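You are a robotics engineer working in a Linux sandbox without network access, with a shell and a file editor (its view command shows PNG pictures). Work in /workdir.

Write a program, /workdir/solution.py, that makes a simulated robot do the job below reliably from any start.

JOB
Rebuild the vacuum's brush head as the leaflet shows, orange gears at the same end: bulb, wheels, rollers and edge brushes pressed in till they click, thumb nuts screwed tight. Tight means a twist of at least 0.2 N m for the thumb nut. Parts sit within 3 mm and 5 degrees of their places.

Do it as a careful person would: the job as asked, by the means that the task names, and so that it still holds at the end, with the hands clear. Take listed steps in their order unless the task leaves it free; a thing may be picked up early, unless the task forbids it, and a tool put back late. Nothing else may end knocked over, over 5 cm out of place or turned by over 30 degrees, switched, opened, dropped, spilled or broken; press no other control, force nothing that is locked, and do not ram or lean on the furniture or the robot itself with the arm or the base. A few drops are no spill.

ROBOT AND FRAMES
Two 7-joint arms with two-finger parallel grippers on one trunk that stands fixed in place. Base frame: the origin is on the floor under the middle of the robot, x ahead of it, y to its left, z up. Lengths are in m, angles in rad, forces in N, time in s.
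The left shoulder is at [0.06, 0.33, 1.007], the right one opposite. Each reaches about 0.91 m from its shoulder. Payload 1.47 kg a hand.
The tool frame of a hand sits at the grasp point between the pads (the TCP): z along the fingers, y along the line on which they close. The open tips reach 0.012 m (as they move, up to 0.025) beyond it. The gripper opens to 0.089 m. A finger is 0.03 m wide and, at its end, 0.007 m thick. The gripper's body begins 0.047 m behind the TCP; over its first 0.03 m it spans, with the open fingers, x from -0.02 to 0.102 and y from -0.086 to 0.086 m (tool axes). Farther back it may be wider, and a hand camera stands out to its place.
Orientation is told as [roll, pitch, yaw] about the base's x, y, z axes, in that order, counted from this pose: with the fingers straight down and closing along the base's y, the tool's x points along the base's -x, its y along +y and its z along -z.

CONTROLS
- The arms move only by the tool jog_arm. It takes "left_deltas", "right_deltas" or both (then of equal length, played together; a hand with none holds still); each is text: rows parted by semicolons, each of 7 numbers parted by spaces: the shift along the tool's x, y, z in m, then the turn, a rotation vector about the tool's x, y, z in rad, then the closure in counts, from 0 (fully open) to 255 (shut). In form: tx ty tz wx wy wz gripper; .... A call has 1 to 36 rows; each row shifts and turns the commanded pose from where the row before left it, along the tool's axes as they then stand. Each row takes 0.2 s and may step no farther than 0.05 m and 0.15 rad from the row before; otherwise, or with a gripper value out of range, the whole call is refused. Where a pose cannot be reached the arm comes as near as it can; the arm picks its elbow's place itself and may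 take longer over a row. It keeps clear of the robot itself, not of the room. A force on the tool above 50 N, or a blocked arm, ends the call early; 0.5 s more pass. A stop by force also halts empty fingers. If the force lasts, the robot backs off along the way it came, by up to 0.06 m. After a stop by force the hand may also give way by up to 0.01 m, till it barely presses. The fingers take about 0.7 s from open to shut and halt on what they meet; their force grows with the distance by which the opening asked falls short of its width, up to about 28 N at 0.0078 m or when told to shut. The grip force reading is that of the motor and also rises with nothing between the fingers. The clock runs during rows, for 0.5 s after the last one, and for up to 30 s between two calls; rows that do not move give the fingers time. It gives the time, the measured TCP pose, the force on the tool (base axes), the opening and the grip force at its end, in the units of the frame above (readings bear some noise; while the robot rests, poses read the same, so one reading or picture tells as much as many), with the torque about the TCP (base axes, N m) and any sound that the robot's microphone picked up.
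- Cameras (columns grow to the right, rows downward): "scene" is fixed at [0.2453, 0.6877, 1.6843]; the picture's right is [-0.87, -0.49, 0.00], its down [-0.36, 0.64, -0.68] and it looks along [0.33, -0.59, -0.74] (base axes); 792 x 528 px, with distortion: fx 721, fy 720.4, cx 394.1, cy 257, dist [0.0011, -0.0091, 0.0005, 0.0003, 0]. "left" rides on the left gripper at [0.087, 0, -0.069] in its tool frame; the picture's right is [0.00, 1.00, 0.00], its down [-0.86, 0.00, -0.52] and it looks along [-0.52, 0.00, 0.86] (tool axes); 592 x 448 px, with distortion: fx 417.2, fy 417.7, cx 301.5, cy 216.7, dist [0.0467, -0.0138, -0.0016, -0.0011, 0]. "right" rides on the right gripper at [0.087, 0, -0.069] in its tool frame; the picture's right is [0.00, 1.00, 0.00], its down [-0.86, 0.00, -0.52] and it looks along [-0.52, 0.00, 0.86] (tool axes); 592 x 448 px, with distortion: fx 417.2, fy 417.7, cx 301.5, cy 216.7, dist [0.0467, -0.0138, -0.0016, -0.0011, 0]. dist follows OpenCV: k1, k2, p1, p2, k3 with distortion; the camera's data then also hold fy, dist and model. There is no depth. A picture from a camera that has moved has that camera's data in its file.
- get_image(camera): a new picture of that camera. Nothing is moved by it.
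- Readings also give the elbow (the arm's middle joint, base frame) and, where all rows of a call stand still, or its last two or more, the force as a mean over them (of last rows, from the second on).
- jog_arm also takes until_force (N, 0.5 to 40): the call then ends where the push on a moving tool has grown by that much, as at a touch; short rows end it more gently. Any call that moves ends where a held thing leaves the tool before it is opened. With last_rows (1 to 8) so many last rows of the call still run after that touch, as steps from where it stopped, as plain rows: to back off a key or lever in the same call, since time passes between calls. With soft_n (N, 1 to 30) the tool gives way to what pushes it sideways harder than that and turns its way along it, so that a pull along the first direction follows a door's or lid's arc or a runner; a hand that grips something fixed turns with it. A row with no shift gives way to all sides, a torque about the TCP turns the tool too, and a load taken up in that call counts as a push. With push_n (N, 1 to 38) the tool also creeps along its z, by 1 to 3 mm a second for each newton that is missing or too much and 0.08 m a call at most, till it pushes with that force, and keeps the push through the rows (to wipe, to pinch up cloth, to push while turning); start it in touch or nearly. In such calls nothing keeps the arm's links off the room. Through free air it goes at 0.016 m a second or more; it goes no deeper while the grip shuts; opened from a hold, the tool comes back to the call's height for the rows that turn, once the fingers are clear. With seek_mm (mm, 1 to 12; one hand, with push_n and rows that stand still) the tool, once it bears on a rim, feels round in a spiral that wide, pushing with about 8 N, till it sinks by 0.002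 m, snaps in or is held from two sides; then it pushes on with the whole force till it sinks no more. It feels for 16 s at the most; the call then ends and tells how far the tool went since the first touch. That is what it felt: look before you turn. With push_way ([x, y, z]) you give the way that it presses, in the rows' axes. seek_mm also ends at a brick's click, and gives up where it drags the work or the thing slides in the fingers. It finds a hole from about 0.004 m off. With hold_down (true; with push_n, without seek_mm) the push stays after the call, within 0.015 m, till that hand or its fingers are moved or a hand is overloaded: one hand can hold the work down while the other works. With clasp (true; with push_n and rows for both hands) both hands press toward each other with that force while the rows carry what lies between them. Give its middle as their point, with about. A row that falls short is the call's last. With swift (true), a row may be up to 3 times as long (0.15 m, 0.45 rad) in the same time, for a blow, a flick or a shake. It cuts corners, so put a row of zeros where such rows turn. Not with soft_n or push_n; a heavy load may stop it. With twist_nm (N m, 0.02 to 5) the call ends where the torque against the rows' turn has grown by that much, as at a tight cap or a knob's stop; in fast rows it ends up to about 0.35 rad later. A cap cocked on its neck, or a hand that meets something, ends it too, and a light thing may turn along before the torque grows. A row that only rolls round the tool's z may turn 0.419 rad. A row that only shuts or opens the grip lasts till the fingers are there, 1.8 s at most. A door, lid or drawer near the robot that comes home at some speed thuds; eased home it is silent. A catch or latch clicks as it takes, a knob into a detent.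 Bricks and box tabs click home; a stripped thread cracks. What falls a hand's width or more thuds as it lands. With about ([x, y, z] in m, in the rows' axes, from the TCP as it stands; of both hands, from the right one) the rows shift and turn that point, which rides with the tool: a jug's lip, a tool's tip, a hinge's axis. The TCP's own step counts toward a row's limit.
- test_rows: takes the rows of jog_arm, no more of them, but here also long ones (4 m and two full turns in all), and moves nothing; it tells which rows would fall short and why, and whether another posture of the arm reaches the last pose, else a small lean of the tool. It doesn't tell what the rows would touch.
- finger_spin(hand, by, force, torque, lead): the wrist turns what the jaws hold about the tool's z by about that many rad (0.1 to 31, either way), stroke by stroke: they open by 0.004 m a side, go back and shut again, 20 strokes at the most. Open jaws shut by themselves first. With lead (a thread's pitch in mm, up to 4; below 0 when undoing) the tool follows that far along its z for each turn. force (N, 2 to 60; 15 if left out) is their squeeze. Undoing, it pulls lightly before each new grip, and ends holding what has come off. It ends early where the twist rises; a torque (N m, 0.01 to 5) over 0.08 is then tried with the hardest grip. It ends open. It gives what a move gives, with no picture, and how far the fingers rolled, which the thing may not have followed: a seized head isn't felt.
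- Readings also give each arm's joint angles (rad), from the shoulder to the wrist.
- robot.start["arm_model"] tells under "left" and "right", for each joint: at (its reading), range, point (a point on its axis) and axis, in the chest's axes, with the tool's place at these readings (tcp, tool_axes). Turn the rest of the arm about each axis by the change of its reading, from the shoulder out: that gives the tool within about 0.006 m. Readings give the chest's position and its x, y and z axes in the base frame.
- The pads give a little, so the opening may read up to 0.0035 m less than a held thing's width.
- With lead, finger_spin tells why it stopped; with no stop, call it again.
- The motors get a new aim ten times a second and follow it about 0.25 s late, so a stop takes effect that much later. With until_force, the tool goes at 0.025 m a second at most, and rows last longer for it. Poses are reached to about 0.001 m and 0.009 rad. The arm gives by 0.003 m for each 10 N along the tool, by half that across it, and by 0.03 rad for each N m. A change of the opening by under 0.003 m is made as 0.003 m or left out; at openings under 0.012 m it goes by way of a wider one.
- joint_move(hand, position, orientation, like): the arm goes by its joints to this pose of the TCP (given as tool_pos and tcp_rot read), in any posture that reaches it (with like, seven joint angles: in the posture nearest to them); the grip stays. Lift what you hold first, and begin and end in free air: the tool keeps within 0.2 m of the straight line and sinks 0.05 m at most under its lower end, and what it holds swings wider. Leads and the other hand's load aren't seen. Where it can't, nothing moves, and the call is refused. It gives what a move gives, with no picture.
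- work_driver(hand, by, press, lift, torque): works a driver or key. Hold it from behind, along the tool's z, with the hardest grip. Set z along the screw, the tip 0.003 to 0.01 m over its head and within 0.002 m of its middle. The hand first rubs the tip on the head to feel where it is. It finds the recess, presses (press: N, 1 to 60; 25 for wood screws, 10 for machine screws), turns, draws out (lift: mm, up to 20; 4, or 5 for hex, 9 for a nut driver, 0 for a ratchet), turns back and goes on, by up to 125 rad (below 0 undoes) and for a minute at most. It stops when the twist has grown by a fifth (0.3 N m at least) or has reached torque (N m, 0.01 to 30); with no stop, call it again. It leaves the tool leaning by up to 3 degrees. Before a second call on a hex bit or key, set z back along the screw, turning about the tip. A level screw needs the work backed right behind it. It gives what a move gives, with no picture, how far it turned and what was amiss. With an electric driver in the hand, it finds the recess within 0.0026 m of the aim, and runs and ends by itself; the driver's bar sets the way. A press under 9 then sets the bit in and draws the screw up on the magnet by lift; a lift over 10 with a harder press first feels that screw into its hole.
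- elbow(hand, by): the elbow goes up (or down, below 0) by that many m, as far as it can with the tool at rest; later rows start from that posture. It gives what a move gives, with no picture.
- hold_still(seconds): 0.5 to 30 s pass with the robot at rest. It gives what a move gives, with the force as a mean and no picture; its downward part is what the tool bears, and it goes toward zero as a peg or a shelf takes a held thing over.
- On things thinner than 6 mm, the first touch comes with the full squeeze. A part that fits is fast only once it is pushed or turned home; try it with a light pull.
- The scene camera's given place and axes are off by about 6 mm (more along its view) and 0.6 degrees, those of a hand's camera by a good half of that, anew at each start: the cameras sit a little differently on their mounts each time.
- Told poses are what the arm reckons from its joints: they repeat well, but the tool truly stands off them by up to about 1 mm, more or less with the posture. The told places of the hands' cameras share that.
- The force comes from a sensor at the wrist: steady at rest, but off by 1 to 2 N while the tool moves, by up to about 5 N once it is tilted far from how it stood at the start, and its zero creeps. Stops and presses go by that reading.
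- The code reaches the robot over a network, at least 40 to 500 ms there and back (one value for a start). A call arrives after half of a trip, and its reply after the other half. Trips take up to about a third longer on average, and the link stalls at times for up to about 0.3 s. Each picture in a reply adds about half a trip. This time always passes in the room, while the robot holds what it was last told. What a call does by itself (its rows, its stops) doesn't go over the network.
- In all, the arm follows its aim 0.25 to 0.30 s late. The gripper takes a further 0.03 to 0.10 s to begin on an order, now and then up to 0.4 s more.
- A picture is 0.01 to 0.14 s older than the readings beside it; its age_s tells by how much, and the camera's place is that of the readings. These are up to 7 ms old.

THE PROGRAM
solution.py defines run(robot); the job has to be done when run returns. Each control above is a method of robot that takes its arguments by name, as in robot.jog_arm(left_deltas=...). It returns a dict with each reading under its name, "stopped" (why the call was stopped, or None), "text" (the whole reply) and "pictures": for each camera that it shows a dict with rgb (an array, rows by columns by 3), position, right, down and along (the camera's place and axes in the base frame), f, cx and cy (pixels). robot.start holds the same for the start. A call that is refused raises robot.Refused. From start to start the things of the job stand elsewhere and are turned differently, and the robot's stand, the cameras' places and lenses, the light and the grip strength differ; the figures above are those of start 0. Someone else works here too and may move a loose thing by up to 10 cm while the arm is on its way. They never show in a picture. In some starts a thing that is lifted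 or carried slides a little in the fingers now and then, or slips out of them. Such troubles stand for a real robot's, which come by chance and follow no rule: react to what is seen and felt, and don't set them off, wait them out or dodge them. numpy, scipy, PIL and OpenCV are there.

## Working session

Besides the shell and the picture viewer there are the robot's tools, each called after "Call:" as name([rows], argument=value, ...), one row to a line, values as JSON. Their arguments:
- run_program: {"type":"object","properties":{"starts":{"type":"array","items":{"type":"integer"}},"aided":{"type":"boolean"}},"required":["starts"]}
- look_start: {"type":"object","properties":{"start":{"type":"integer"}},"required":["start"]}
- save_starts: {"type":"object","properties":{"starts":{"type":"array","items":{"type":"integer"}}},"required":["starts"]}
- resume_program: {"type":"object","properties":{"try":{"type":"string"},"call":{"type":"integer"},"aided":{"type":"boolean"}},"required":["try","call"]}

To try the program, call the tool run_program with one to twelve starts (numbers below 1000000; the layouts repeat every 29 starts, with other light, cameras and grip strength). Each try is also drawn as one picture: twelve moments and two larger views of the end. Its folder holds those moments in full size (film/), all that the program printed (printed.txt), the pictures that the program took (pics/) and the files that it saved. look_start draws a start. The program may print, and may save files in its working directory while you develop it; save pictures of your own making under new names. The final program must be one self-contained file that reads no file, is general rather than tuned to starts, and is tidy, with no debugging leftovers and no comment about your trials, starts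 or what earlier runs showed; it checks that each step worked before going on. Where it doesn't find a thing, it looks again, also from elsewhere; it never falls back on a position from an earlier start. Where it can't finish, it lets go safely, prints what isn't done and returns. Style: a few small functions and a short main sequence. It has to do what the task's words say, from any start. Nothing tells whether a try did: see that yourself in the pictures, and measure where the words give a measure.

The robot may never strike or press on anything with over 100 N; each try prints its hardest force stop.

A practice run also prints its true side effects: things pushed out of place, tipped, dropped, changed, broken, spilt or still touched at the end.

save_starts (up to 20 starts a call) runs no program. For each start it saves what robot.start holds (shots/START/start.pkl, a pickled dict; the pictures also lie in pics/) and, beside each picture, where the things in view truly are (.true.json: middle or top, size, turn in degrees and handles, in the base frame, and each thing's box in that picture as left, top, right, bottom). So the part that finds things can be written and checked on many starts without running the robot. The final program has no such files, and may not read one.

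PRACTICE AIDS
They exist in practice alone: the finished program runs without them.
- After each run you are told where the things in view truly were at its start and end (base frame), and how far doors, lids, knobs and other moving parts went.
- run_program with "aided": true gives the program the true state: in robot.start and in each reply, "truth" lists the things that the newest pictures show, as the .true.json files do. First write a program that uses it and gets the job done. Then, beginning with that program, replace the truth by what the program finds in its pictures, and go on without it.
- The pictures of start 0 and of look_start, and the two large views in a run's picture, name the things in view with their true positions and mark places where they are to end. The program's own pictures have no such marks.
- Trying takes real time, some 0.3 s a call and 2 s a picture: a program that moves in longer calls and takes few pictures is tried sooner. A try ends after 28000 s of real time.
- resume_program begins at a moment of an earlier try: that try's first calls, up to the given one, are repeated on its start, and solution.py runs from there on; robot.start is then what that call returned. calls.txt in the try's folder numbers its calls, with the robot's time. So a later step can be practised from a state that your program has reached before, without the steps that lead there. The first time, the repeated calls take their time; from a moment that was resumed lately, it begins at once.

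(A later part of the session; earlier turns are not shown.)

View /workdir/view/scenes0.png

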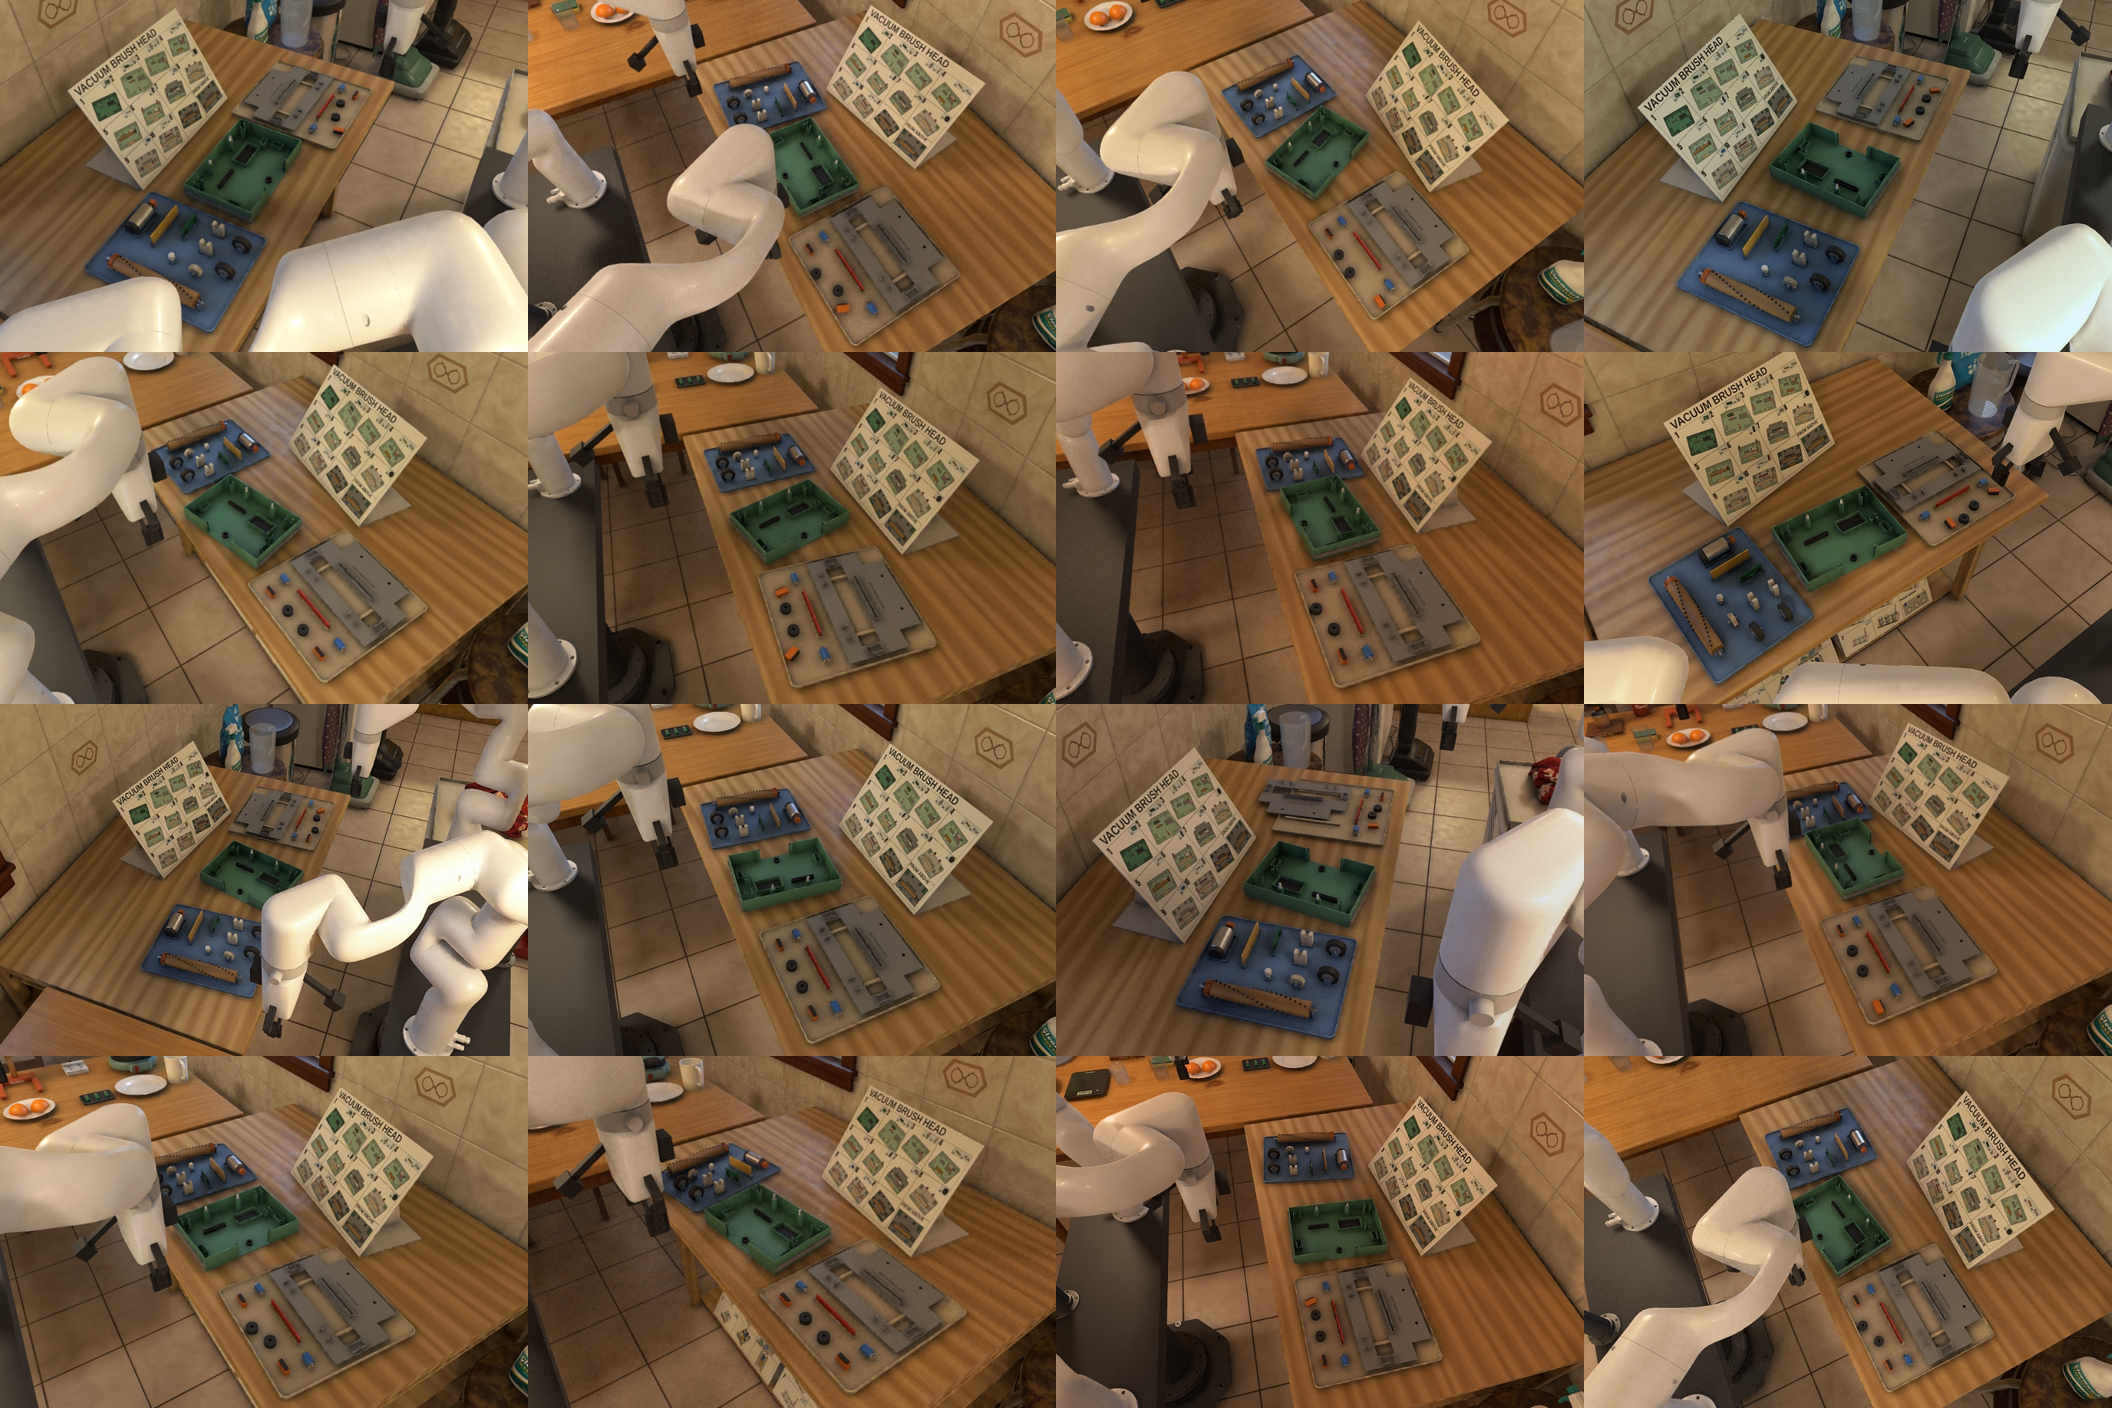

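```bash
cd /workdir; cat > dev/cam.py <<'E'
import numpy as np, cv2, json, pickle
def camof(p):
    R=np.array([p['right'],p['down'],p['along']],float)
    K=np.array([[p['f'],0,p['cx']],[0,p.get('fy',p['f']),p['cy']],[0,0,1.]])
    return np.array(p['position'],float),R,K,np.array(p.get('dist',[0]*5),float)
def ray(p,uv):
    o,R,K,d=camof(p)
    n=cv2.undistortPoints(np.array(uv,float).reshape(-1,1,2),K,d).reshape(-1,2)
    v=np.c_[n,np.ones(len(n))]@R
    return o,v
def onz(p,uv,z):
    o,v=ray(p,uv)
    return o+v*((z-o[2])/v[:,2])[:,None]
def proj(p,X):
    o,R,K,d=camof(p)
    Y=(np.array(X,float).reshape(-1,3)-o)@R.T
    return cv2.projectPoints(Y,np.zeros(3),np.zeros(3),K,d)[0].reshape(-1,2)
E
python3 -c "
import sys; sys.path.insert(0,'dev')
from cam import *
p=json.load(open('shots/0/pics/000_scene.json'))
b=onz(p,[(214,283),(341,176)],0.75);print(b)
o,v=ray(p,[(102,136),(266,13)])
for i in range(2):
    t=(b[i,1]-o[1])/v[i,1]; print(o+t*v[i])
"
```

```text
[[ 0.90481292  0.1389114   0.75      ]
 [ 0.86327865 -0.2020517   0.75      ]]
[1.06140794 0.1389114  1.00406637]
[ 0.99470453 -0.2020517   1.06135034]
```

```bash
cd /workdir; cat > dev/base.py <<'E'
import numpy as np, cv2, pickle, json
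from scipy.spatial.transform import Rotation as Rot
DOWN = np.diag([-1., 1., -1.])
def rz(a): return Rot.from_rotvec([0,0,a]).as_matrix()
def ry(a): return Rot.from_rotvec([0,a,0]).as_matrix()
def rx(a): return Rot.from_rotvec([a,0,0]).as_matrix()
CAM_AT=np.array([0.087,0,-0.069])
CAM_AX=np.array([[0,1,0],[-0.8556,0,-0.5177],[-0.5177,0,0.8556]])
class Bot:
    def __init__(s,robot):
        s.r=robot; s.last=robot.start; s.grip={'left':0,'right':0}; s.n=0; s.log=[]
    def pose(s,h):
        return np.array(s.last[h+'_tool_pos'],float), Rot.from_euler('xyz',s.last[h+'_tcp_rot']).as_matrix()@DOWN
    def rows(s,h,p,R,grip=None,step=0.04,turn=0.12,start=None):
        p0,R0=start or s.pose(h)
        g=s.grip[h] if grip is None else grip
        w=Rot.from_matrix(R0.T@R).as_rotvec()
        n=max(1,int(np.ceil(max(np.linalg.norm(p-p0)/step,np.linalg.norm(w)/turn))))
        out=[];Rc=R0
        for i in range(n):
            out.append([*(Rc.T@(p-p0)/n),*(w/n),g]); Rc=Rc@Rot.from_rotvec(w/n).as_matrix()
        return out
    def jog(s,h,rows,**k):
        for i in range(0,len(rows),36):
            t=';'.join(' '.join('%.6f'%x for x in r[:6])+' %d'%r[6] for r in rows[i:i+36])
            s.last=s.r.jog_arm(**{h+'_deltas':t},**k)
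            if s.last['stopped']: break
        s.grip[h]=rows[-1][6]
        return s.last
    def move(s,h,p,R,grip=None,step=0.04,turn=0.12,**k):
        p=np.array(p,float)
        r=s.jog(h,s.rows(h,p,R,grip,step,turn),**k)
        q,Q=s.pose(h)
        print('move',h,np.round(p,4),'err mm',np.round((q-p)*1e3,1),'rot',np.round(Rot.from_matrix(Q@R.T).as_rotvec(),3),r['stopped'],r[h+'_wrist_force'],list(r['pictures']) if r.get('pictures') else None)
        return r
    def campose(s,c,along,right):
        along=np.array(along,float);along/=np.linalg.norm(along)
        right=np.array(right,float);right-=along*(right@along);right/=np.linalg.norm(right)
        A=np.array([right,np.cross(along,right),along])
        R=A.T@CAM_AX
        return np.array(c)-R@CAM_AT,R
    def shot(s,cam,name):
        r=s.r.get_image(camera=cam); p=r['pictures'][cam]
        pickle.dump(dict(pic=p,truth=r.get('truth'),read={k:v for k,v in s.last.items() if k not in('pictures','truth','arm_model')}),open(name+'.pkl','wb'))
        cv2.imwrite(name+'.png',p['rgb'][...,::-1])
        return p
E
cat > dev/ex1.py <<'E'
def run(robot):
    b=Bot(robot)
    print(robot.start.get('truth'))
    r=b.move('right',[0.5,-0.1,1.08],DOWN); print(r['text'])
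    r=robot.get_image(camera='right'); print(r.keys(), r['text'])
    o=np.array([0.884,-0.032,0.75]); u=np.array([-0.12,-0.993,0]); n=np.array([0.993,-0.12,0]); v=n*np.sin(0.42)+np.array([0,0,np.cos(0.42)])
    nn=np.cross(v,u); nn*=np.sign(nn[0])
    # look with the camera upside down: keep the hand as it is, pitch it up
    al=nn*1.0+np.array([0,0,-0.25])
    al/=np.linalg.norm(al)
    k=0
    for (a,c,d) in [(0,0.13,0.33),(-0.085,0.20,0.2),(0.085,0.20,0.2),(0.085,0.11,0.2),(-0.085,0.11,0.2),(-0.085,0.04,0.22),(0.085,0.04,0.22)]:
        t=o+u*a+v*(c-0.02)
        p,R=b.campose(t-al*d,al,-u)
        print(p,Rot.from_matrix(R@DOWN).as_euler('xyz'))
        if p[2]<0.85: continue
        b.move('right',p,R)
        b.shot('right','leaf%d'%k);k+=1
E
cat dev/base.py dev/ex1.py > solution.py
python3 - <<'E'
exec(open('dev/base.py').read())
b=Bot.__new__(Bot)
o=np.array([0.884,-0.032,0.75]); u=np.array([-0.12,-0.993,0]); n=np.array([0.993,-0.12,0]); v=n*np.sin(0.42)+np.array([0,0,np.cos(0.42)])
nn=np.cross(v,u); nn*=np.sign(nn[0]); al=nn*1.0+np.array([0,0,-0.25]);al/=np.linalg.norm(al)
for (a,c,d) in [(0,0.13,0.33),(-0.085,0.20,0.2),(0.085,0.20,0.2),(0.085,0.11,0.2),(-0.085,0.11,0.2),(-0.085,0.04,0.22),(0.085,0.04,0.22)]:
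    t=o+u*a+v*(c-0.02)
    p,R=b.campose(t-al*d,al,-u)
    print(p,Rot.from_matrix(R@DOWN).as_euler('xyz'),t-al*d)
E
```

```text
[ 0.76902111 -0.01810527  1.01391044] [ 1.31838984e-16 -4.02364218e-01 -1.20262755e-01] [ 0.66271901 -0.00525909  1.04333215]
[0.91228177 0.05021989 1.00183877] [ 1.31838984e-16 -4.02364218e-01 -1.20262755e-01] [0.80597967 0.06306607 1.03126047]
[ 0.89188177 -0.11859011  1.00183877] [ 1.31838984e-16 -4.02364218e-01 -1.20262755e-01] [ 0.78557967 -0.10574393  1.03126047]
[ 0.85544022 -0.1141863   0.91966076] [ 1.31838984e-16 -4.02364218e-01 -1.20262755e-01] [ 0.74913812 -0.10134012  0.94908247]
[0.87584022 0.0546237  0.91966076] [ 1.31838984e-16 -4.02364218e-01 -1.20262755e-01] [0.76953812 0.06746988 0.94908247]
[0.83138644 0.05999576 0.86743498] [ 1.31838984e-16 -4.02364218e-01 -1.20262755e-01] [0.72508435 0.07284194 0.89685669]
[ 0.81098644 -0.10881424  0.86743498] [ 1.31838984e-16 -4.02364218e-01 -1.20262755e-01] [ 0.70468435 -0.09596806  0.89685669]
```

```bash
cd /workdir; cat > dev/ex1.py <<'E'
def run(robot):
    b=Bot(robot)
    print(robot.start.get('truth'))
    r=b.move('right',[0.5,-0.15,1.08],DOWN); print(r['text'])
    r=robot.get_image(camera='right'); print(r.keys(), r['text'])
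    o=np.array([0.884,-0.032,0.75]); u=np.array([-0.12,-0.993,0]); n=np.array([0.993,-0.12,0]); v=n*np.sin(0.42)+np.array([0,0,np.cos(0.42)])
    nn=np.cross(v,u); nn*=np.sign(nn[0])
    al=nn
    k=0
    for (a,c,d) in [(0,0.13,0.33),(0.085,0.20,0.22),(0.085,0.11,0.2),(0.085,0.06,0.22),(-0.07,0.06,0.22),(-0.07,0.11,0.22),(-0.07,0.2,0.24)]:
        t=o+u*a+v*(c+0.0)
        al=nn*1.0+np.array([0.1,0.2,-0.25*(c<0.1)]); al/=np.linalg.norm(al)
        p,R=b.campose(t-al*d,al,-u)
        print(p,Rot.from_matrix(R@DOWN).as_euler('xyz'))
        if p[2]<0.85: continue
        b.move('right',p,R)
        b.shot('right','leaf%d'%k);k+=1
    b.move('right',[0.55,-0.15,1.05],DOWN)
    for name,c in [('shell',(0.68,-0.045,1.05)),('shellb',(0.66,-0.11,0.98)),('shellc',(0.66,0.0,0.98)),('grey',(0.66,-0.38,1.07)),('greyb',(0.58,-0.32,0.95)),('greyc',(0.58,-0.44,0.95)),('greyd',(0.72,-0.32,0.97)),('greye',(0.72,-0.44,0.97))]:
        p,R=b.campose(np.array(c)-[0.08,0,0],[0.35,0,-1],[0,1,0])
        b.move('right',p,R); b.shot('right',name)
    b.move('right',[0.45,-0.35,1.05],DOWN)
    for name,c in [('blue',(0.70,0.25,1.07)),('blueb',(0.61,0.21,0.95)),('bluec',(0.75,0.2,0.95)),('blued',(0.62,0.31,0.95)),('bluee',(0.76,0.31,0.95))]:
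        p,R=b.campose(np.array(c)-[0.08,0,0],[0.45,0,-1],[0,1,0])
        b.move('left',p,R); b.shot('left',name)
E
cat dev/base.py dev/ex1.py > solution.py
```

```text
(no output)
```

Call:
run_program(starts=[0], aided=true)

```text
start 0: the program ran to its end; ended at 45 s after 44 calls; force stops 0; side effects: none; picture: runs/004_start0/film.png
truly, at the start (base frame, m): brush head shell middle [0.698, -0.045, 0.78], turned -89.0 degrees; brush roll middle [0.7, 0.337, 0.778], turned 2.0 degrees; brush motor middle [0.833, 0.208, 0.772], turned -88.0 degrees; idler gear middle [0.638, 0.273, 0.773], turned -88.0 degrees; circuit board middle [0.716, 0.18, 0.773], turned -88.0 degrees; headlamp lens middle [0.767, 0.207, 0.774], turned -88.0 degrees; sole plate middle [0.748, -0.38, 0.771], turned -90.0 degrees; squeegee strip middle [0.618, -0.38, 0.764], turned -90.0 degrees; bearing block middle [0.649, 0.213, 0.774], turned -88.0 degrees; bearing block middle [0.651, 0.158, 0.774], turned -88.0 degrees; headlamp bulb middle [0.702, 0.27, 0.77], turned -88.0 degrees; rear wheel middle [0.579, 0.246, 0.779], turned -88.0 degrees; front roller middle [0.61, -0.275, 0.766], turned -90.0 degrees; edge brush middle [0.544, -0.304, 0.76], turned 98.0 degrees; thumb nut middle [0.574, -0.354, 0.76], turned -24.0 degrees; rear wheel middle [0.581, 0.171, 0.779], turned -88.0 degrees
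truly, at the end (base frame, m): brush head shell middle [0.698, -0.045, 0.78], turned -89.0 degrees; brush roll middle [0.7, 0.337, 0.778], turned 2.0 degrees; brush motor middle [0.833, 0.208, 0.772], turned -88.0 degrees; idler gear middle [0.638, 0.273, 0.773], turned -88.0 degrees; circuit board middle [0.716, 0.18, 0.773], turned -88.0 degrees; headlamp lens middle [0.767, 0.207, 0.774], turned -88.0 degrees; sole plate middle [0.748, -0.38, 0.771], turned -90.0 degrees; squeegee strip middle [0.618, -0.38, 0.764], turned -90.0 degrees; bearing block middle [0.649, 0.213, 0.774], turned -88.0 degrees; bearing block middle [0.651, 0.158, 0.774], turned -88.0 degrees; headlamp bulb middle [0.702, 0.27, 0.77], turned -88.0 degrees; rear wheel middle [0.579, 0.246, 0.779], turned -88.0 degrees; front roller middle [0.61, -0.275, 0.766], turned -90.0 degrees; edge brush middle [0.544, -0.304, 0.76], turned 98.0 degrees; thumb nut middle [0.574, -0.354, 0.76], turned -24.0 degrees; rear wheel middle [0.581, 0.171, 0.779], turned -88.0 degrees
0.3 -0.2] rot [-0.006 -0.004 -0.002] None [0.5, 0.6, -0.3] None
[ 0.82262626 -0.13060646  0.90025719] [ 0.1073358  -0.44430199 -0.01999757]
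move right [ 0.8226 -0.1306  0.9003] err mm [0.6 0.3 0.2] rot [ 0.002 -0.004 -0.002] None [0.6, 0.2, -0.1] None
[0.84122626 0.02330854 0.90025719] [ 0.1073358  -0.44430199 -0.01999757]
move right [0.8412 0.0233 0.9003] err mm [-1.33e+01 -1.07e+02 -1.00e-01] rot [0.002 0.001 0.004] None [0.3, 0.6, -0.1] None
[0.84453416 0.02073815 0.92961508] [ 0.09199169 -0.63991432  0.00473089]
move right [0.8445 0.0207 0.9296] err mm [-16.6 -98.1 -27.6] rot [ 0.016  0.181 -0.012] None [0.4, 0.6, 0.0] None
[0.8625037  0.01467504 1.01927849] [ 0.09199169 -0.63991432  0.00473089]
move right [0.8625 0.0147 1.0193] err mm [ -35.2  -90.5 -114.1] rot [ 0.021  0.172 -0.012] None [0.2, 0.4, -0.2] None
move right [ 0.55 -0.15  1.05] err mm [0.8 1.  1. ] rot [0.002 0.    0.002] None [0.0, 0.4, -0.2] None
move right [ 0.6709 -0.045   0.9646] err mm [-36.3 -32.8  25.3] rot [-0.005 -0.058 -0.006] None [-0.2, 0.6, -0.5] None
move right [ 0.6509 -0.11    0.8946] err mm [ 0.3  0.  -0.5] rot [ 0.005 -0.006 -0.003] None [-0.2, -0.6, 0.0] None
move right [0.6509 0.     0.8946] err mm [  0.1 -77.1  -0.5] rot [ 0.005 -0.006 -0.003] None [0.0, -0.1, -0.2] None
move right [ 0.6509 -0.38    0.9846] err mm [1.5 0.  0.1] rot [0.002 0.002 0.007] None [-0.2, 0.0, -0.3] None
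move right [ 0.5709 -0.32    0.8646] err mm [-0.8 -0.2 -0.3] rot [-0.009 -0.001 -0.003] None [-0.3, -0.2, 0.2] None
move right [ 0.5709 -0.44    0.8646] err mm [ 0.2 -0.5 -1.2] rot [ 0.009  0.006 -0.002] None [0.6, -0.6, -0.2] None
move right [ 0.7109 -0.32    0.8846] err mm [-0.1  1.7  0.6] rot [0.    0.002 0.   ] None [0.2, -0.3, -0.1] None
move right [ 0.7109 -0.44    0.8846] err mm [-1.6 -0.9 -0.2] rot [-0.004 -0.006  0.001] None [0.2, -0.3, 0.1] None
move right [ 0.45 -0.35  1.05] err mm [ 2.  -0.2  0.8] rot [ 0.002  0.002 -0.001] None [0.1, -0.1, -0.3] None
move left [0.698 0.25  0.991] err mm [0.6 1.2 0.4] rot [ 0.    -0.002  0.002] None [-0.1, 0.1, 0.2] None
move left [0.608 0.21  0.871] err mm [ 0.1 -0.2  0.1] rot [ 0.    -0.002  0.003] None [-0.1, 0.2, 0.0] None
move left [0.748 0.2   0.871] err mm [-22.3   0.2  -0.8] rot [0.    0.005 0.   ] None [0.3, 0.1, 0.0] None
move left [0.618 0.31  0.871] err mm [-0.2  0.2 -0.1] rot [-0.003  0.001 -0.002] None [0.1, 0.4, -0.3] None
move left [0.758 0.31  0.871] err mm [-16.2  -0.5   0.6] rot [ 0.004 -0.    -0.   ] None [0.1, -0.1, 0.1] None
```

```bash
cd /workdir; ls -R runs/004_start0 | head -100; head -c 5000 runs/004_start0/printed.txt | tail -c 3000; cat runs/004_start0/calls.txt | head -20
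```

```text
runs/004_start0:
blue.pkl
blue.png
blueb.pkl
blueb.png
bluec.pkl
bluec.png
blued.pkl
blued.png
bluee.pkl
bluee.png
calls.txt
film
film.png
grey.pkl
grey.png
greyb.pkl
greyb.png
greyc.pkl
greyc.png
greyd.pkl
greyd.png
greye.pkl
greye.png
leaf0.pkl
leaf0.png
leaf1.pkl
leaf1.png
leaf2.pkl
leaf2.png
leaf3.pkl
leaf3.png
leaf4.pkl
leaf4.png
leaf5.pkl
leaf5.png
leaf6.pkl
leaf6.png
pics
printed.txt
shell.pkl
shell.png
shellb.pkl
shellb.png
shellc.pkl
shellc.png
solution.py

runs/004_start0/film:
00_0s.png
01_7s.png
02_7s.png
03_12s.png
04_17s.png
05_23s.png
06_23s.png
07_28s.png
08_36s.png
09_41s.png
10_41s.png
11_45s.png

runs/004_start0/pics:
000_left.json
000_left.png
000_right.json
000_right.png
000_scene.json
000_scene.png
002_right.json
002_right.png
004_right.json
004_right.png
007_right.json
007_right.png
009_right.json
009_right.png
011_right.json
011_right.png
013_right.json
013_right.png
016_right.json
016_right.png
018_right.json
018_right.png
022_right.json
022_right.png
024_right.json
024_right.png
026_right.json
026_right.png
029_right.json
029_right.png
031_right.json
031_right.png
033_right.json
033_right.png
036_right.json
036_right.png
038_right.json
.754, 0.766]}, {'name': 'thumb nut', 'centre': [0.574, -0.354, 0.76], 'size': [0.026, 0.025, 0.013], 'yaw': -24.0, 'tilt': 0, 'foot_top_z': [0.754, 0.767]}, {'name': 'rear wheel', 'centre': [0.581, 0.171, 0.779], 'size': [0.026, 0.046, 0.046], 'yaw': -88.0, 'tilt': 11, 'foot_top_z': [0.752, 0.806]}]
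move right [ 0.5  -0.15  1.08] err mm [ 0.5 -1.4 -1.3] rot [ 0.     0.    -0.002] None [0.1, 0.0, 0.1] None
t: 2.2
left_tool_pos: [0.4758, 0.6363, 1.0364]
left_tcp_rot: [0.0, 0.0, -0.002]
left_wrist_force: [0.0, 0.3, 0.1]
left_ft_torque: [-0.05, 0.02, -0.01]
left_gripper_width: 0.0888
left_finger_force: 0.0
left_joint angles: [-0.417, 0.131, -0.234, 1.688, 0.031, 1.326, 2.484]
left_elbow: [0.1362, 0.3771, 1.291]
right_tool_pos: [0.5005, -0.1514, 1.0787]
right_tcp_rot: [0.0, 0.0, -0.002]
right_wrist_force: [0.1, 0.0, 0.1]
right_ft_torque: [0.01, 0.01, 0.0]
right_gripper_width: 0.0888
right_finger_force: 0.0
right_joint angles: [2.1, -0.471, -1.398, 1.71, -0.464, 1.524, -2.395]
right_elbow: [0.1682, -0.412, 1.272]
right joints allow a turn about the tool's z of: [5.76, -1.047]
chest position: [0.0001, 0.0, 1.007]
chest axes: [[1.0, 0.0, 0.0], [0.0, 1.0, 0.0], [0.0, 0.0, 1.0]]
dict_keys(['stopped', 'text', 'taken', 'truth', 'pictures']) taken
[ 0.74263619 -0.05887662  0.9890466 ] [ 0.09199169 -0.63991432  0.00473089]
move right [ 0.7426 -0.0589  0.989 ] err mm [-1.2  1.6  1.6] rot [-0.004  0.003  0.004] None [0.2, 0.7, 0.5] None
[ 0.86237571 -0.13758066  1.01179308] [ 0.09199169 -0.63991432  0.00473089]
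move right [ 0.8624 -0.1376  1.0118] err mm [0.3 0.9 0.4] rot [ 0.006 -0.     0.   ] None [0.4, 0.7, -0.2] None
[ 0.84440618 -0.13151755  0.92212967] [ 0.09199169 -0.63991432  0.00473089]
move right [ 0.8444 -0.1315  0.9221] err mm [-0.6 -0.3 -0.2] rot [-0.006 -0.004 -0.002] None [0.5, 0.6, -0.3] None
[ 0.82262626 -0.13060646  0.90025719] [ 0.1073358  -0.44430199 -0.01999757]
move right [ 0.8226 -0.1306  0.9003] err mm [0.6 0.3 0.2] rot [ 0.002 -0.004 -0.002] None [0.6, 0.2, -0.1] None
[0.84122626 0.02330854 0.90025719] [ 0.1073358  -0.44430199 -0.01999757]
move right [0.8412 0.0233 0.9003] err mm [-1.33e+01 -1.07e+02 -1.00e-01] rot [0.002 0.001 0.004] None [0.3, 0.6, -0.1] None
[0.84453416 0.02073815 0.92961508] [ 0.09199169 -0.63991432  0.00473089]
move right [0.8445 0.0207 0.9296] err mm [-16.6 -98.1 -27.6] rot [ 0.016  0.181 -0.012] None [0.4, 0.6, 0.0] None
[0.8625037  0.01467504 1.01927849] [ 0.09199169 -0.63991432  0.00473089]
move right [0.8625 0.0147 1.0193] err mm [ -35.2  -90.5 -114.1] rot [ 0.021  0.172 -0.012] None [0.2, 0.4, -0.2] None
move right [ 0.55 -0.15  1.05] err mm [0.8 1.  1. ] rot [0.002 0.    0.002] None [0.0, 0.4, -0.2] None
move right [ 0.6709 -0.045   0.9646] err mm [-36.3 -32.8  25.3] rot [-0.005 -0.058 -0.006] None [-0.2, 0.6, -0.5] None
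move right [ 0.6509 -0.11    0.8946] err mm [ 0.3  0.  -0.5] rot [ 0.005 -0.006 -0.003] None [-0.2, -0.6, 0.0] None
move right [0.6509 0.     0.8946] err mm [  0.1 -77.1  -0.5] rot [ 0.005 -01 2.2 s jog_arm
2 2.3 s get_image
3 4.3 s jog_arm
4 4.5 s get_image
5 6.8 s jog_arm
6 6.9 s get_image
7 8.3 s jog_arm
8 8.4 s get_image
9 9.5 s jog_arm
10 9.6 s get_image
11 11.3 s jog_arm
12 11.3 s get_image
13 12.2 s jog_arm
14 12.3 s get_image
15 13.2 s jog_arm
16 13.3 s get_image
17 15.9 s jog_arm
18 17.3 s jog_arm
19 17.4 s get_image
20 18.8 s jog_arm
```

View /workdir/runs/004_start0/film.png

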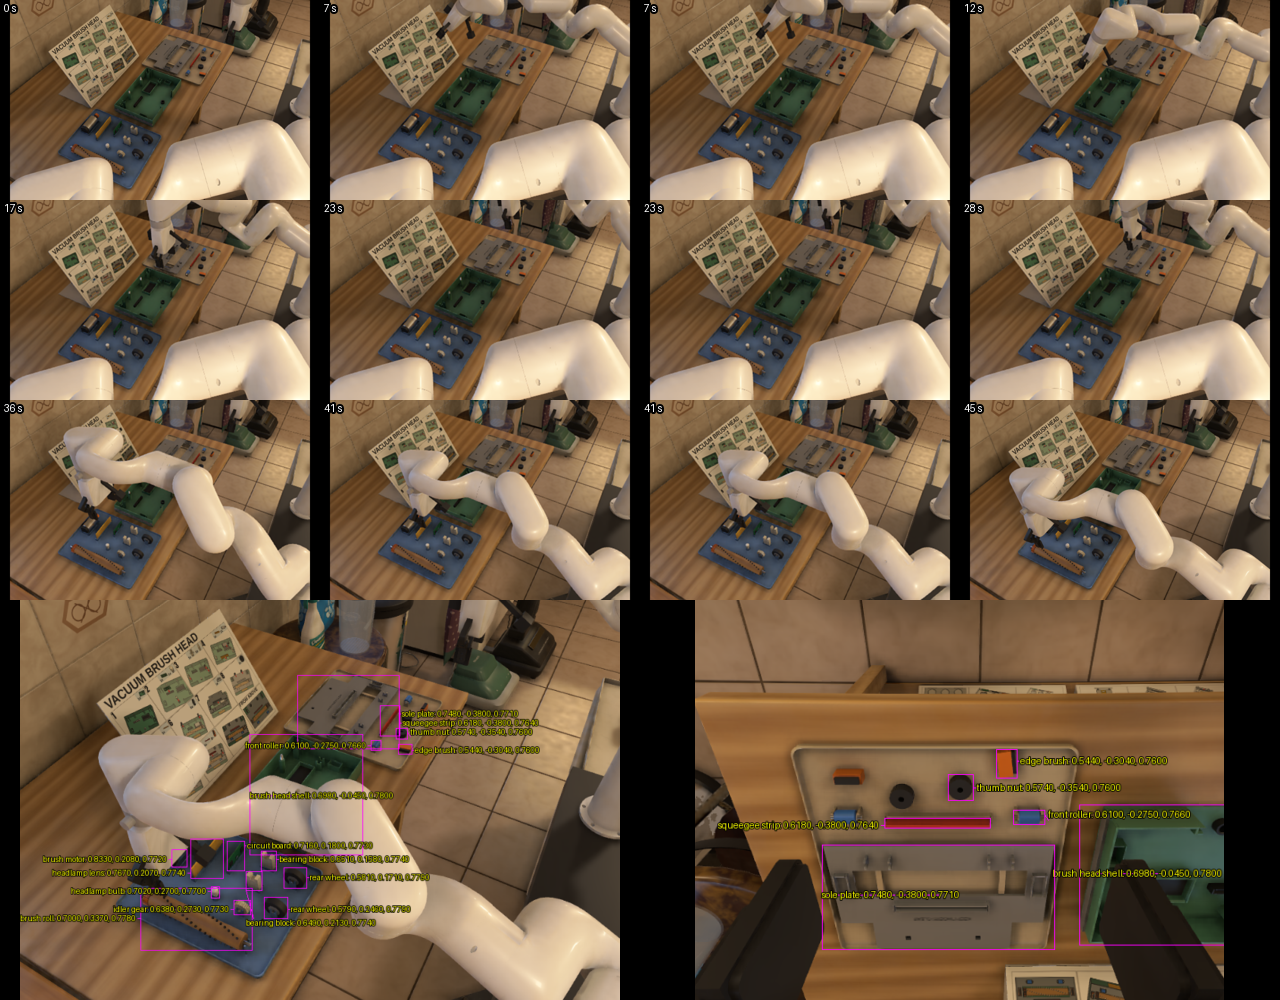

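```bash
cd /workdir; cat > dev/mont.py <<'E'
import sys,cv2,numpy as np
# mont.py out cols scale rot files...
out,cols,sc,rot=sys.argv[1],int(sys.argv[2]),float(sys.argv[3]),int(sys.argv[4])
ims=[]
for f in sys.argv[5:]:
    im=cv2.imread(f)
    if rot: im=im[::-1,::-1]
    im=cv2.resize(im,None,fx=sc,fy=sc,interpolation=cv2.INTER_CUBIC if sc>1 else cv2.INTER_AREA)
    im=(255*(im/255.)**0.75).astype(np.uint8).copy()
    cv2.putText(im,f.split('/')[-1][:-4],(4,14),0,0.5,(0,255,255),1)
    ims.append(im)
h=max(i.shape[0] for i in ims);w=max(i.shape[1] for i in ims)
rows=(len(ims)+cols-1)//cols
W=np.zeros((rows*h,cols*w,3),np.uint8)
for i,im in enumerate(ims): W[i//cols*h:i//cols*h+im.shape[0],i%cols*w:i%cols*w+im.shape[1]]=im
cv2.imwrite(out,W)
E
R=runs/004_start0; python3 dev/mont.py view/a.png 1 2.2 1 $R/leaf0.png;  python3 dev/mont.py view/b.png 2 1.7 1 $R/leaf1.png $R/leaf3.png $R/leaf4.png $R/leaf5.png
```

```text
(no output)
```

View /workdir/view/a.png

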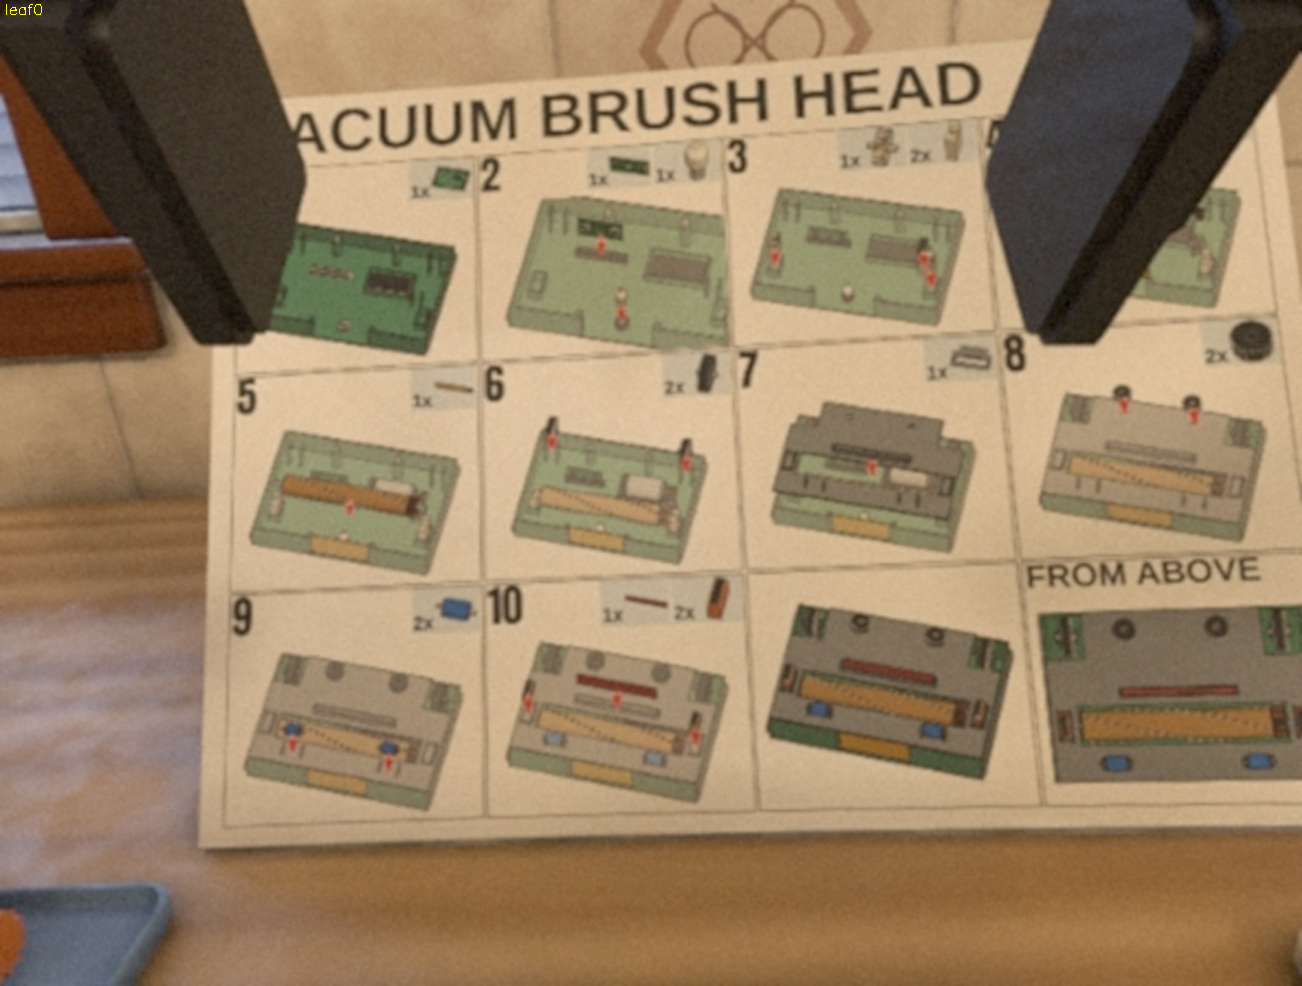

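View /workdir/view/b.png

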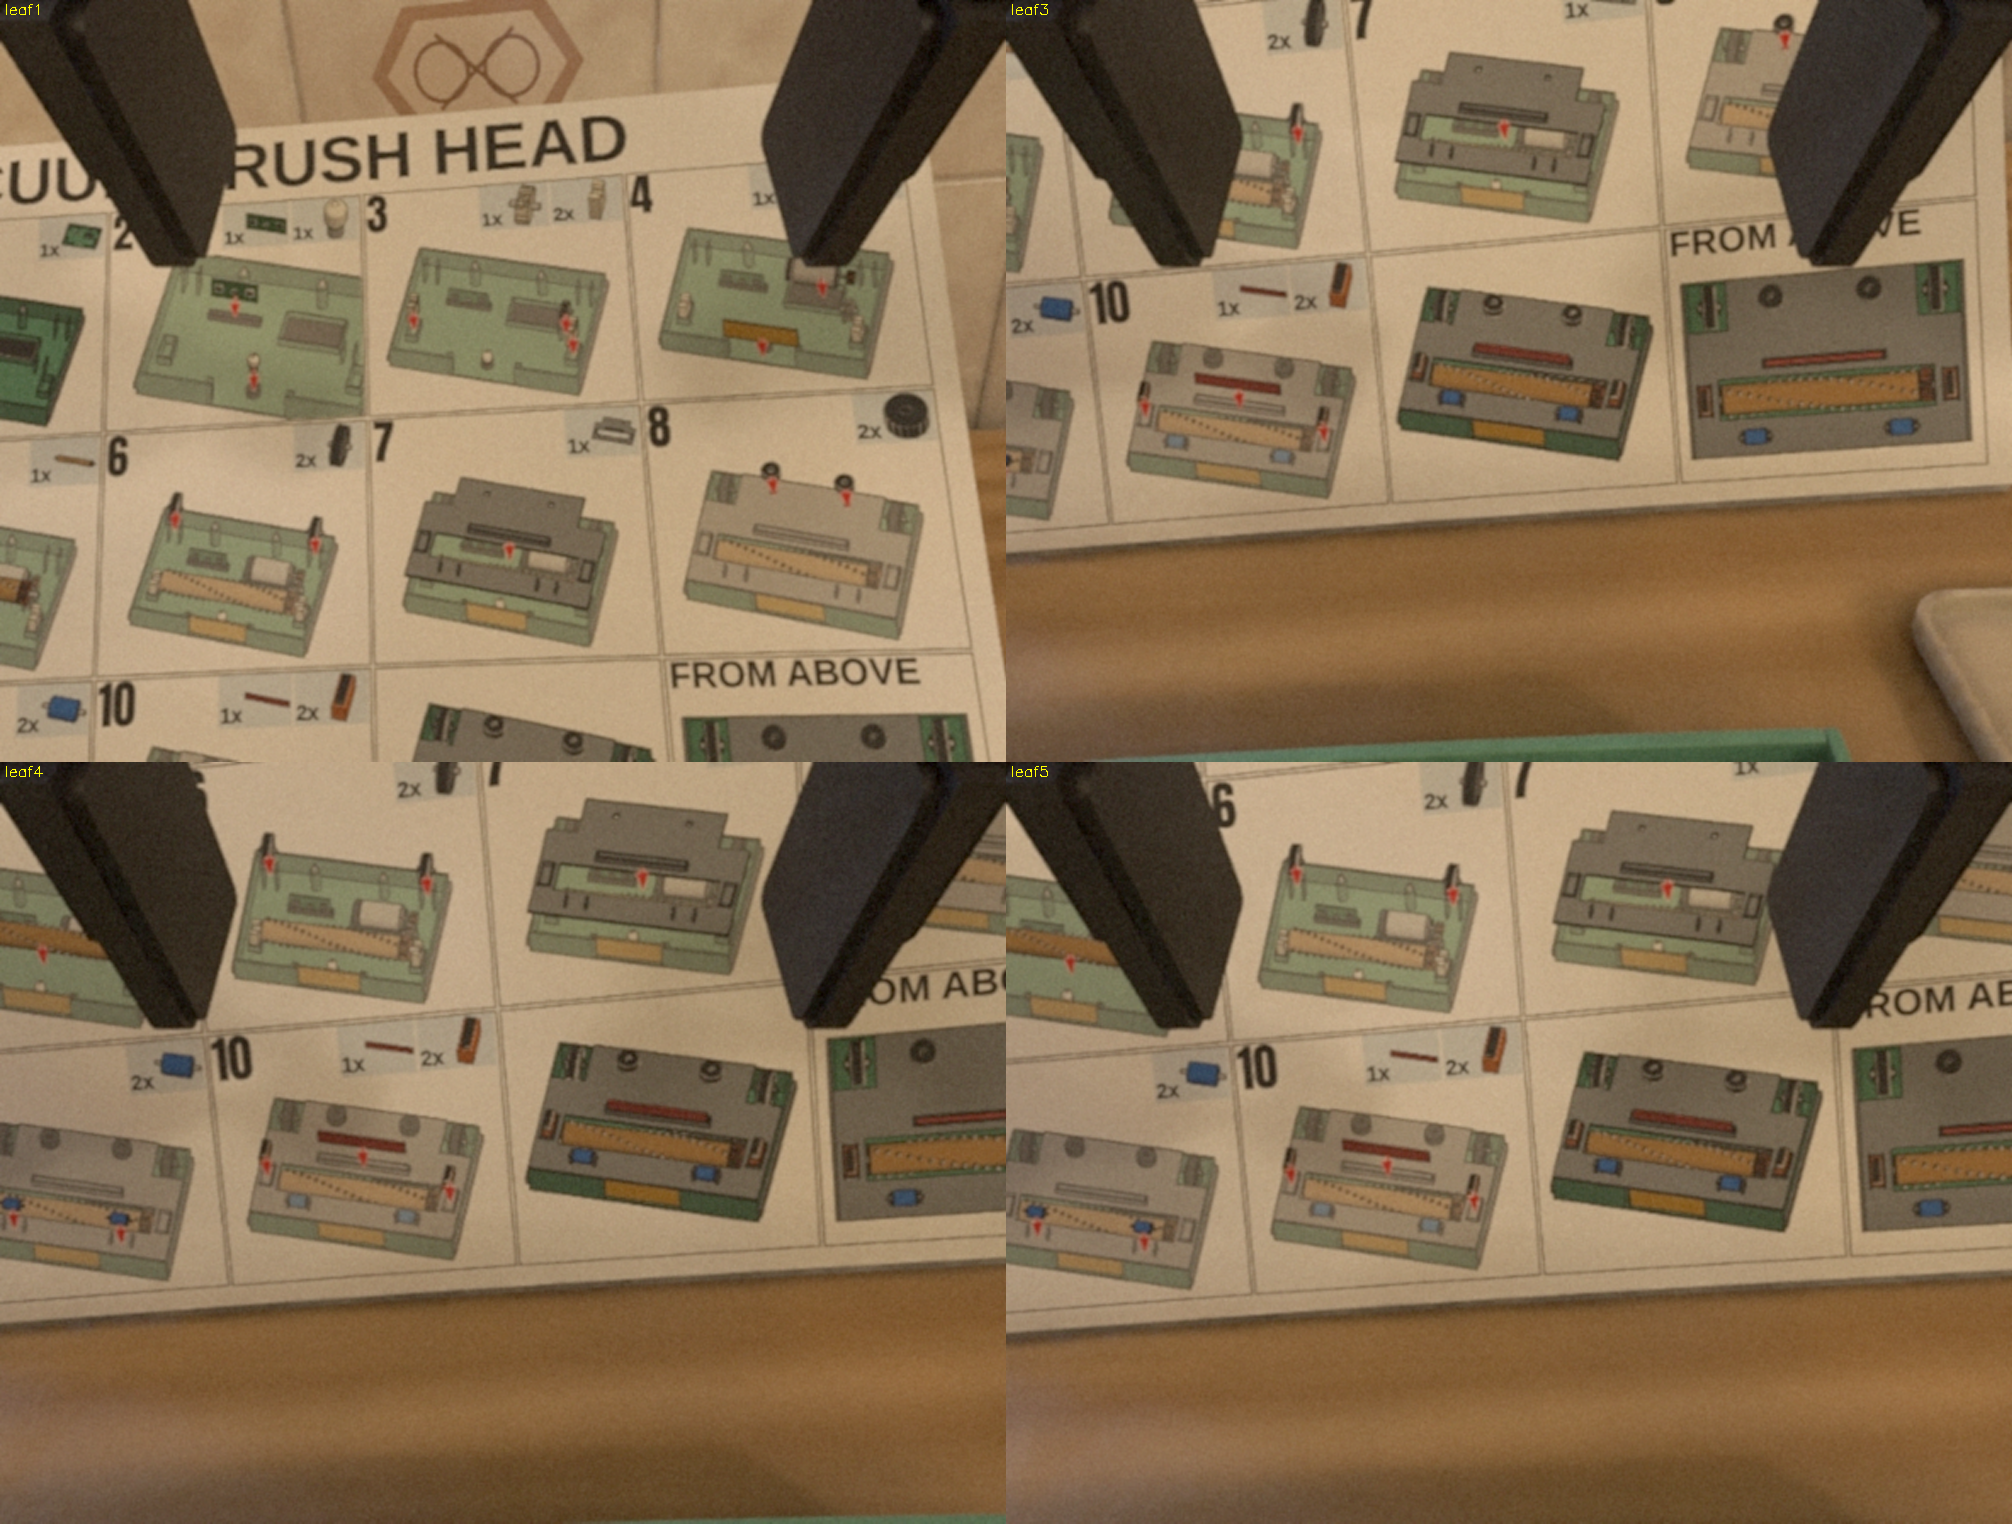

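```bash
cd /workdir; R=runs/004_start0; python3 dev/mont.py view/a.png 2 1.6 1 $R/shell.png $R/shellb.png $R/blue.png $R/blueb.png;  python3 dev/mont.py view/b.png 2 1.6 1 $R/bluec.png $R/blued.png $R/greyb.png $R/greyd.png
```

```text
(no output)
```

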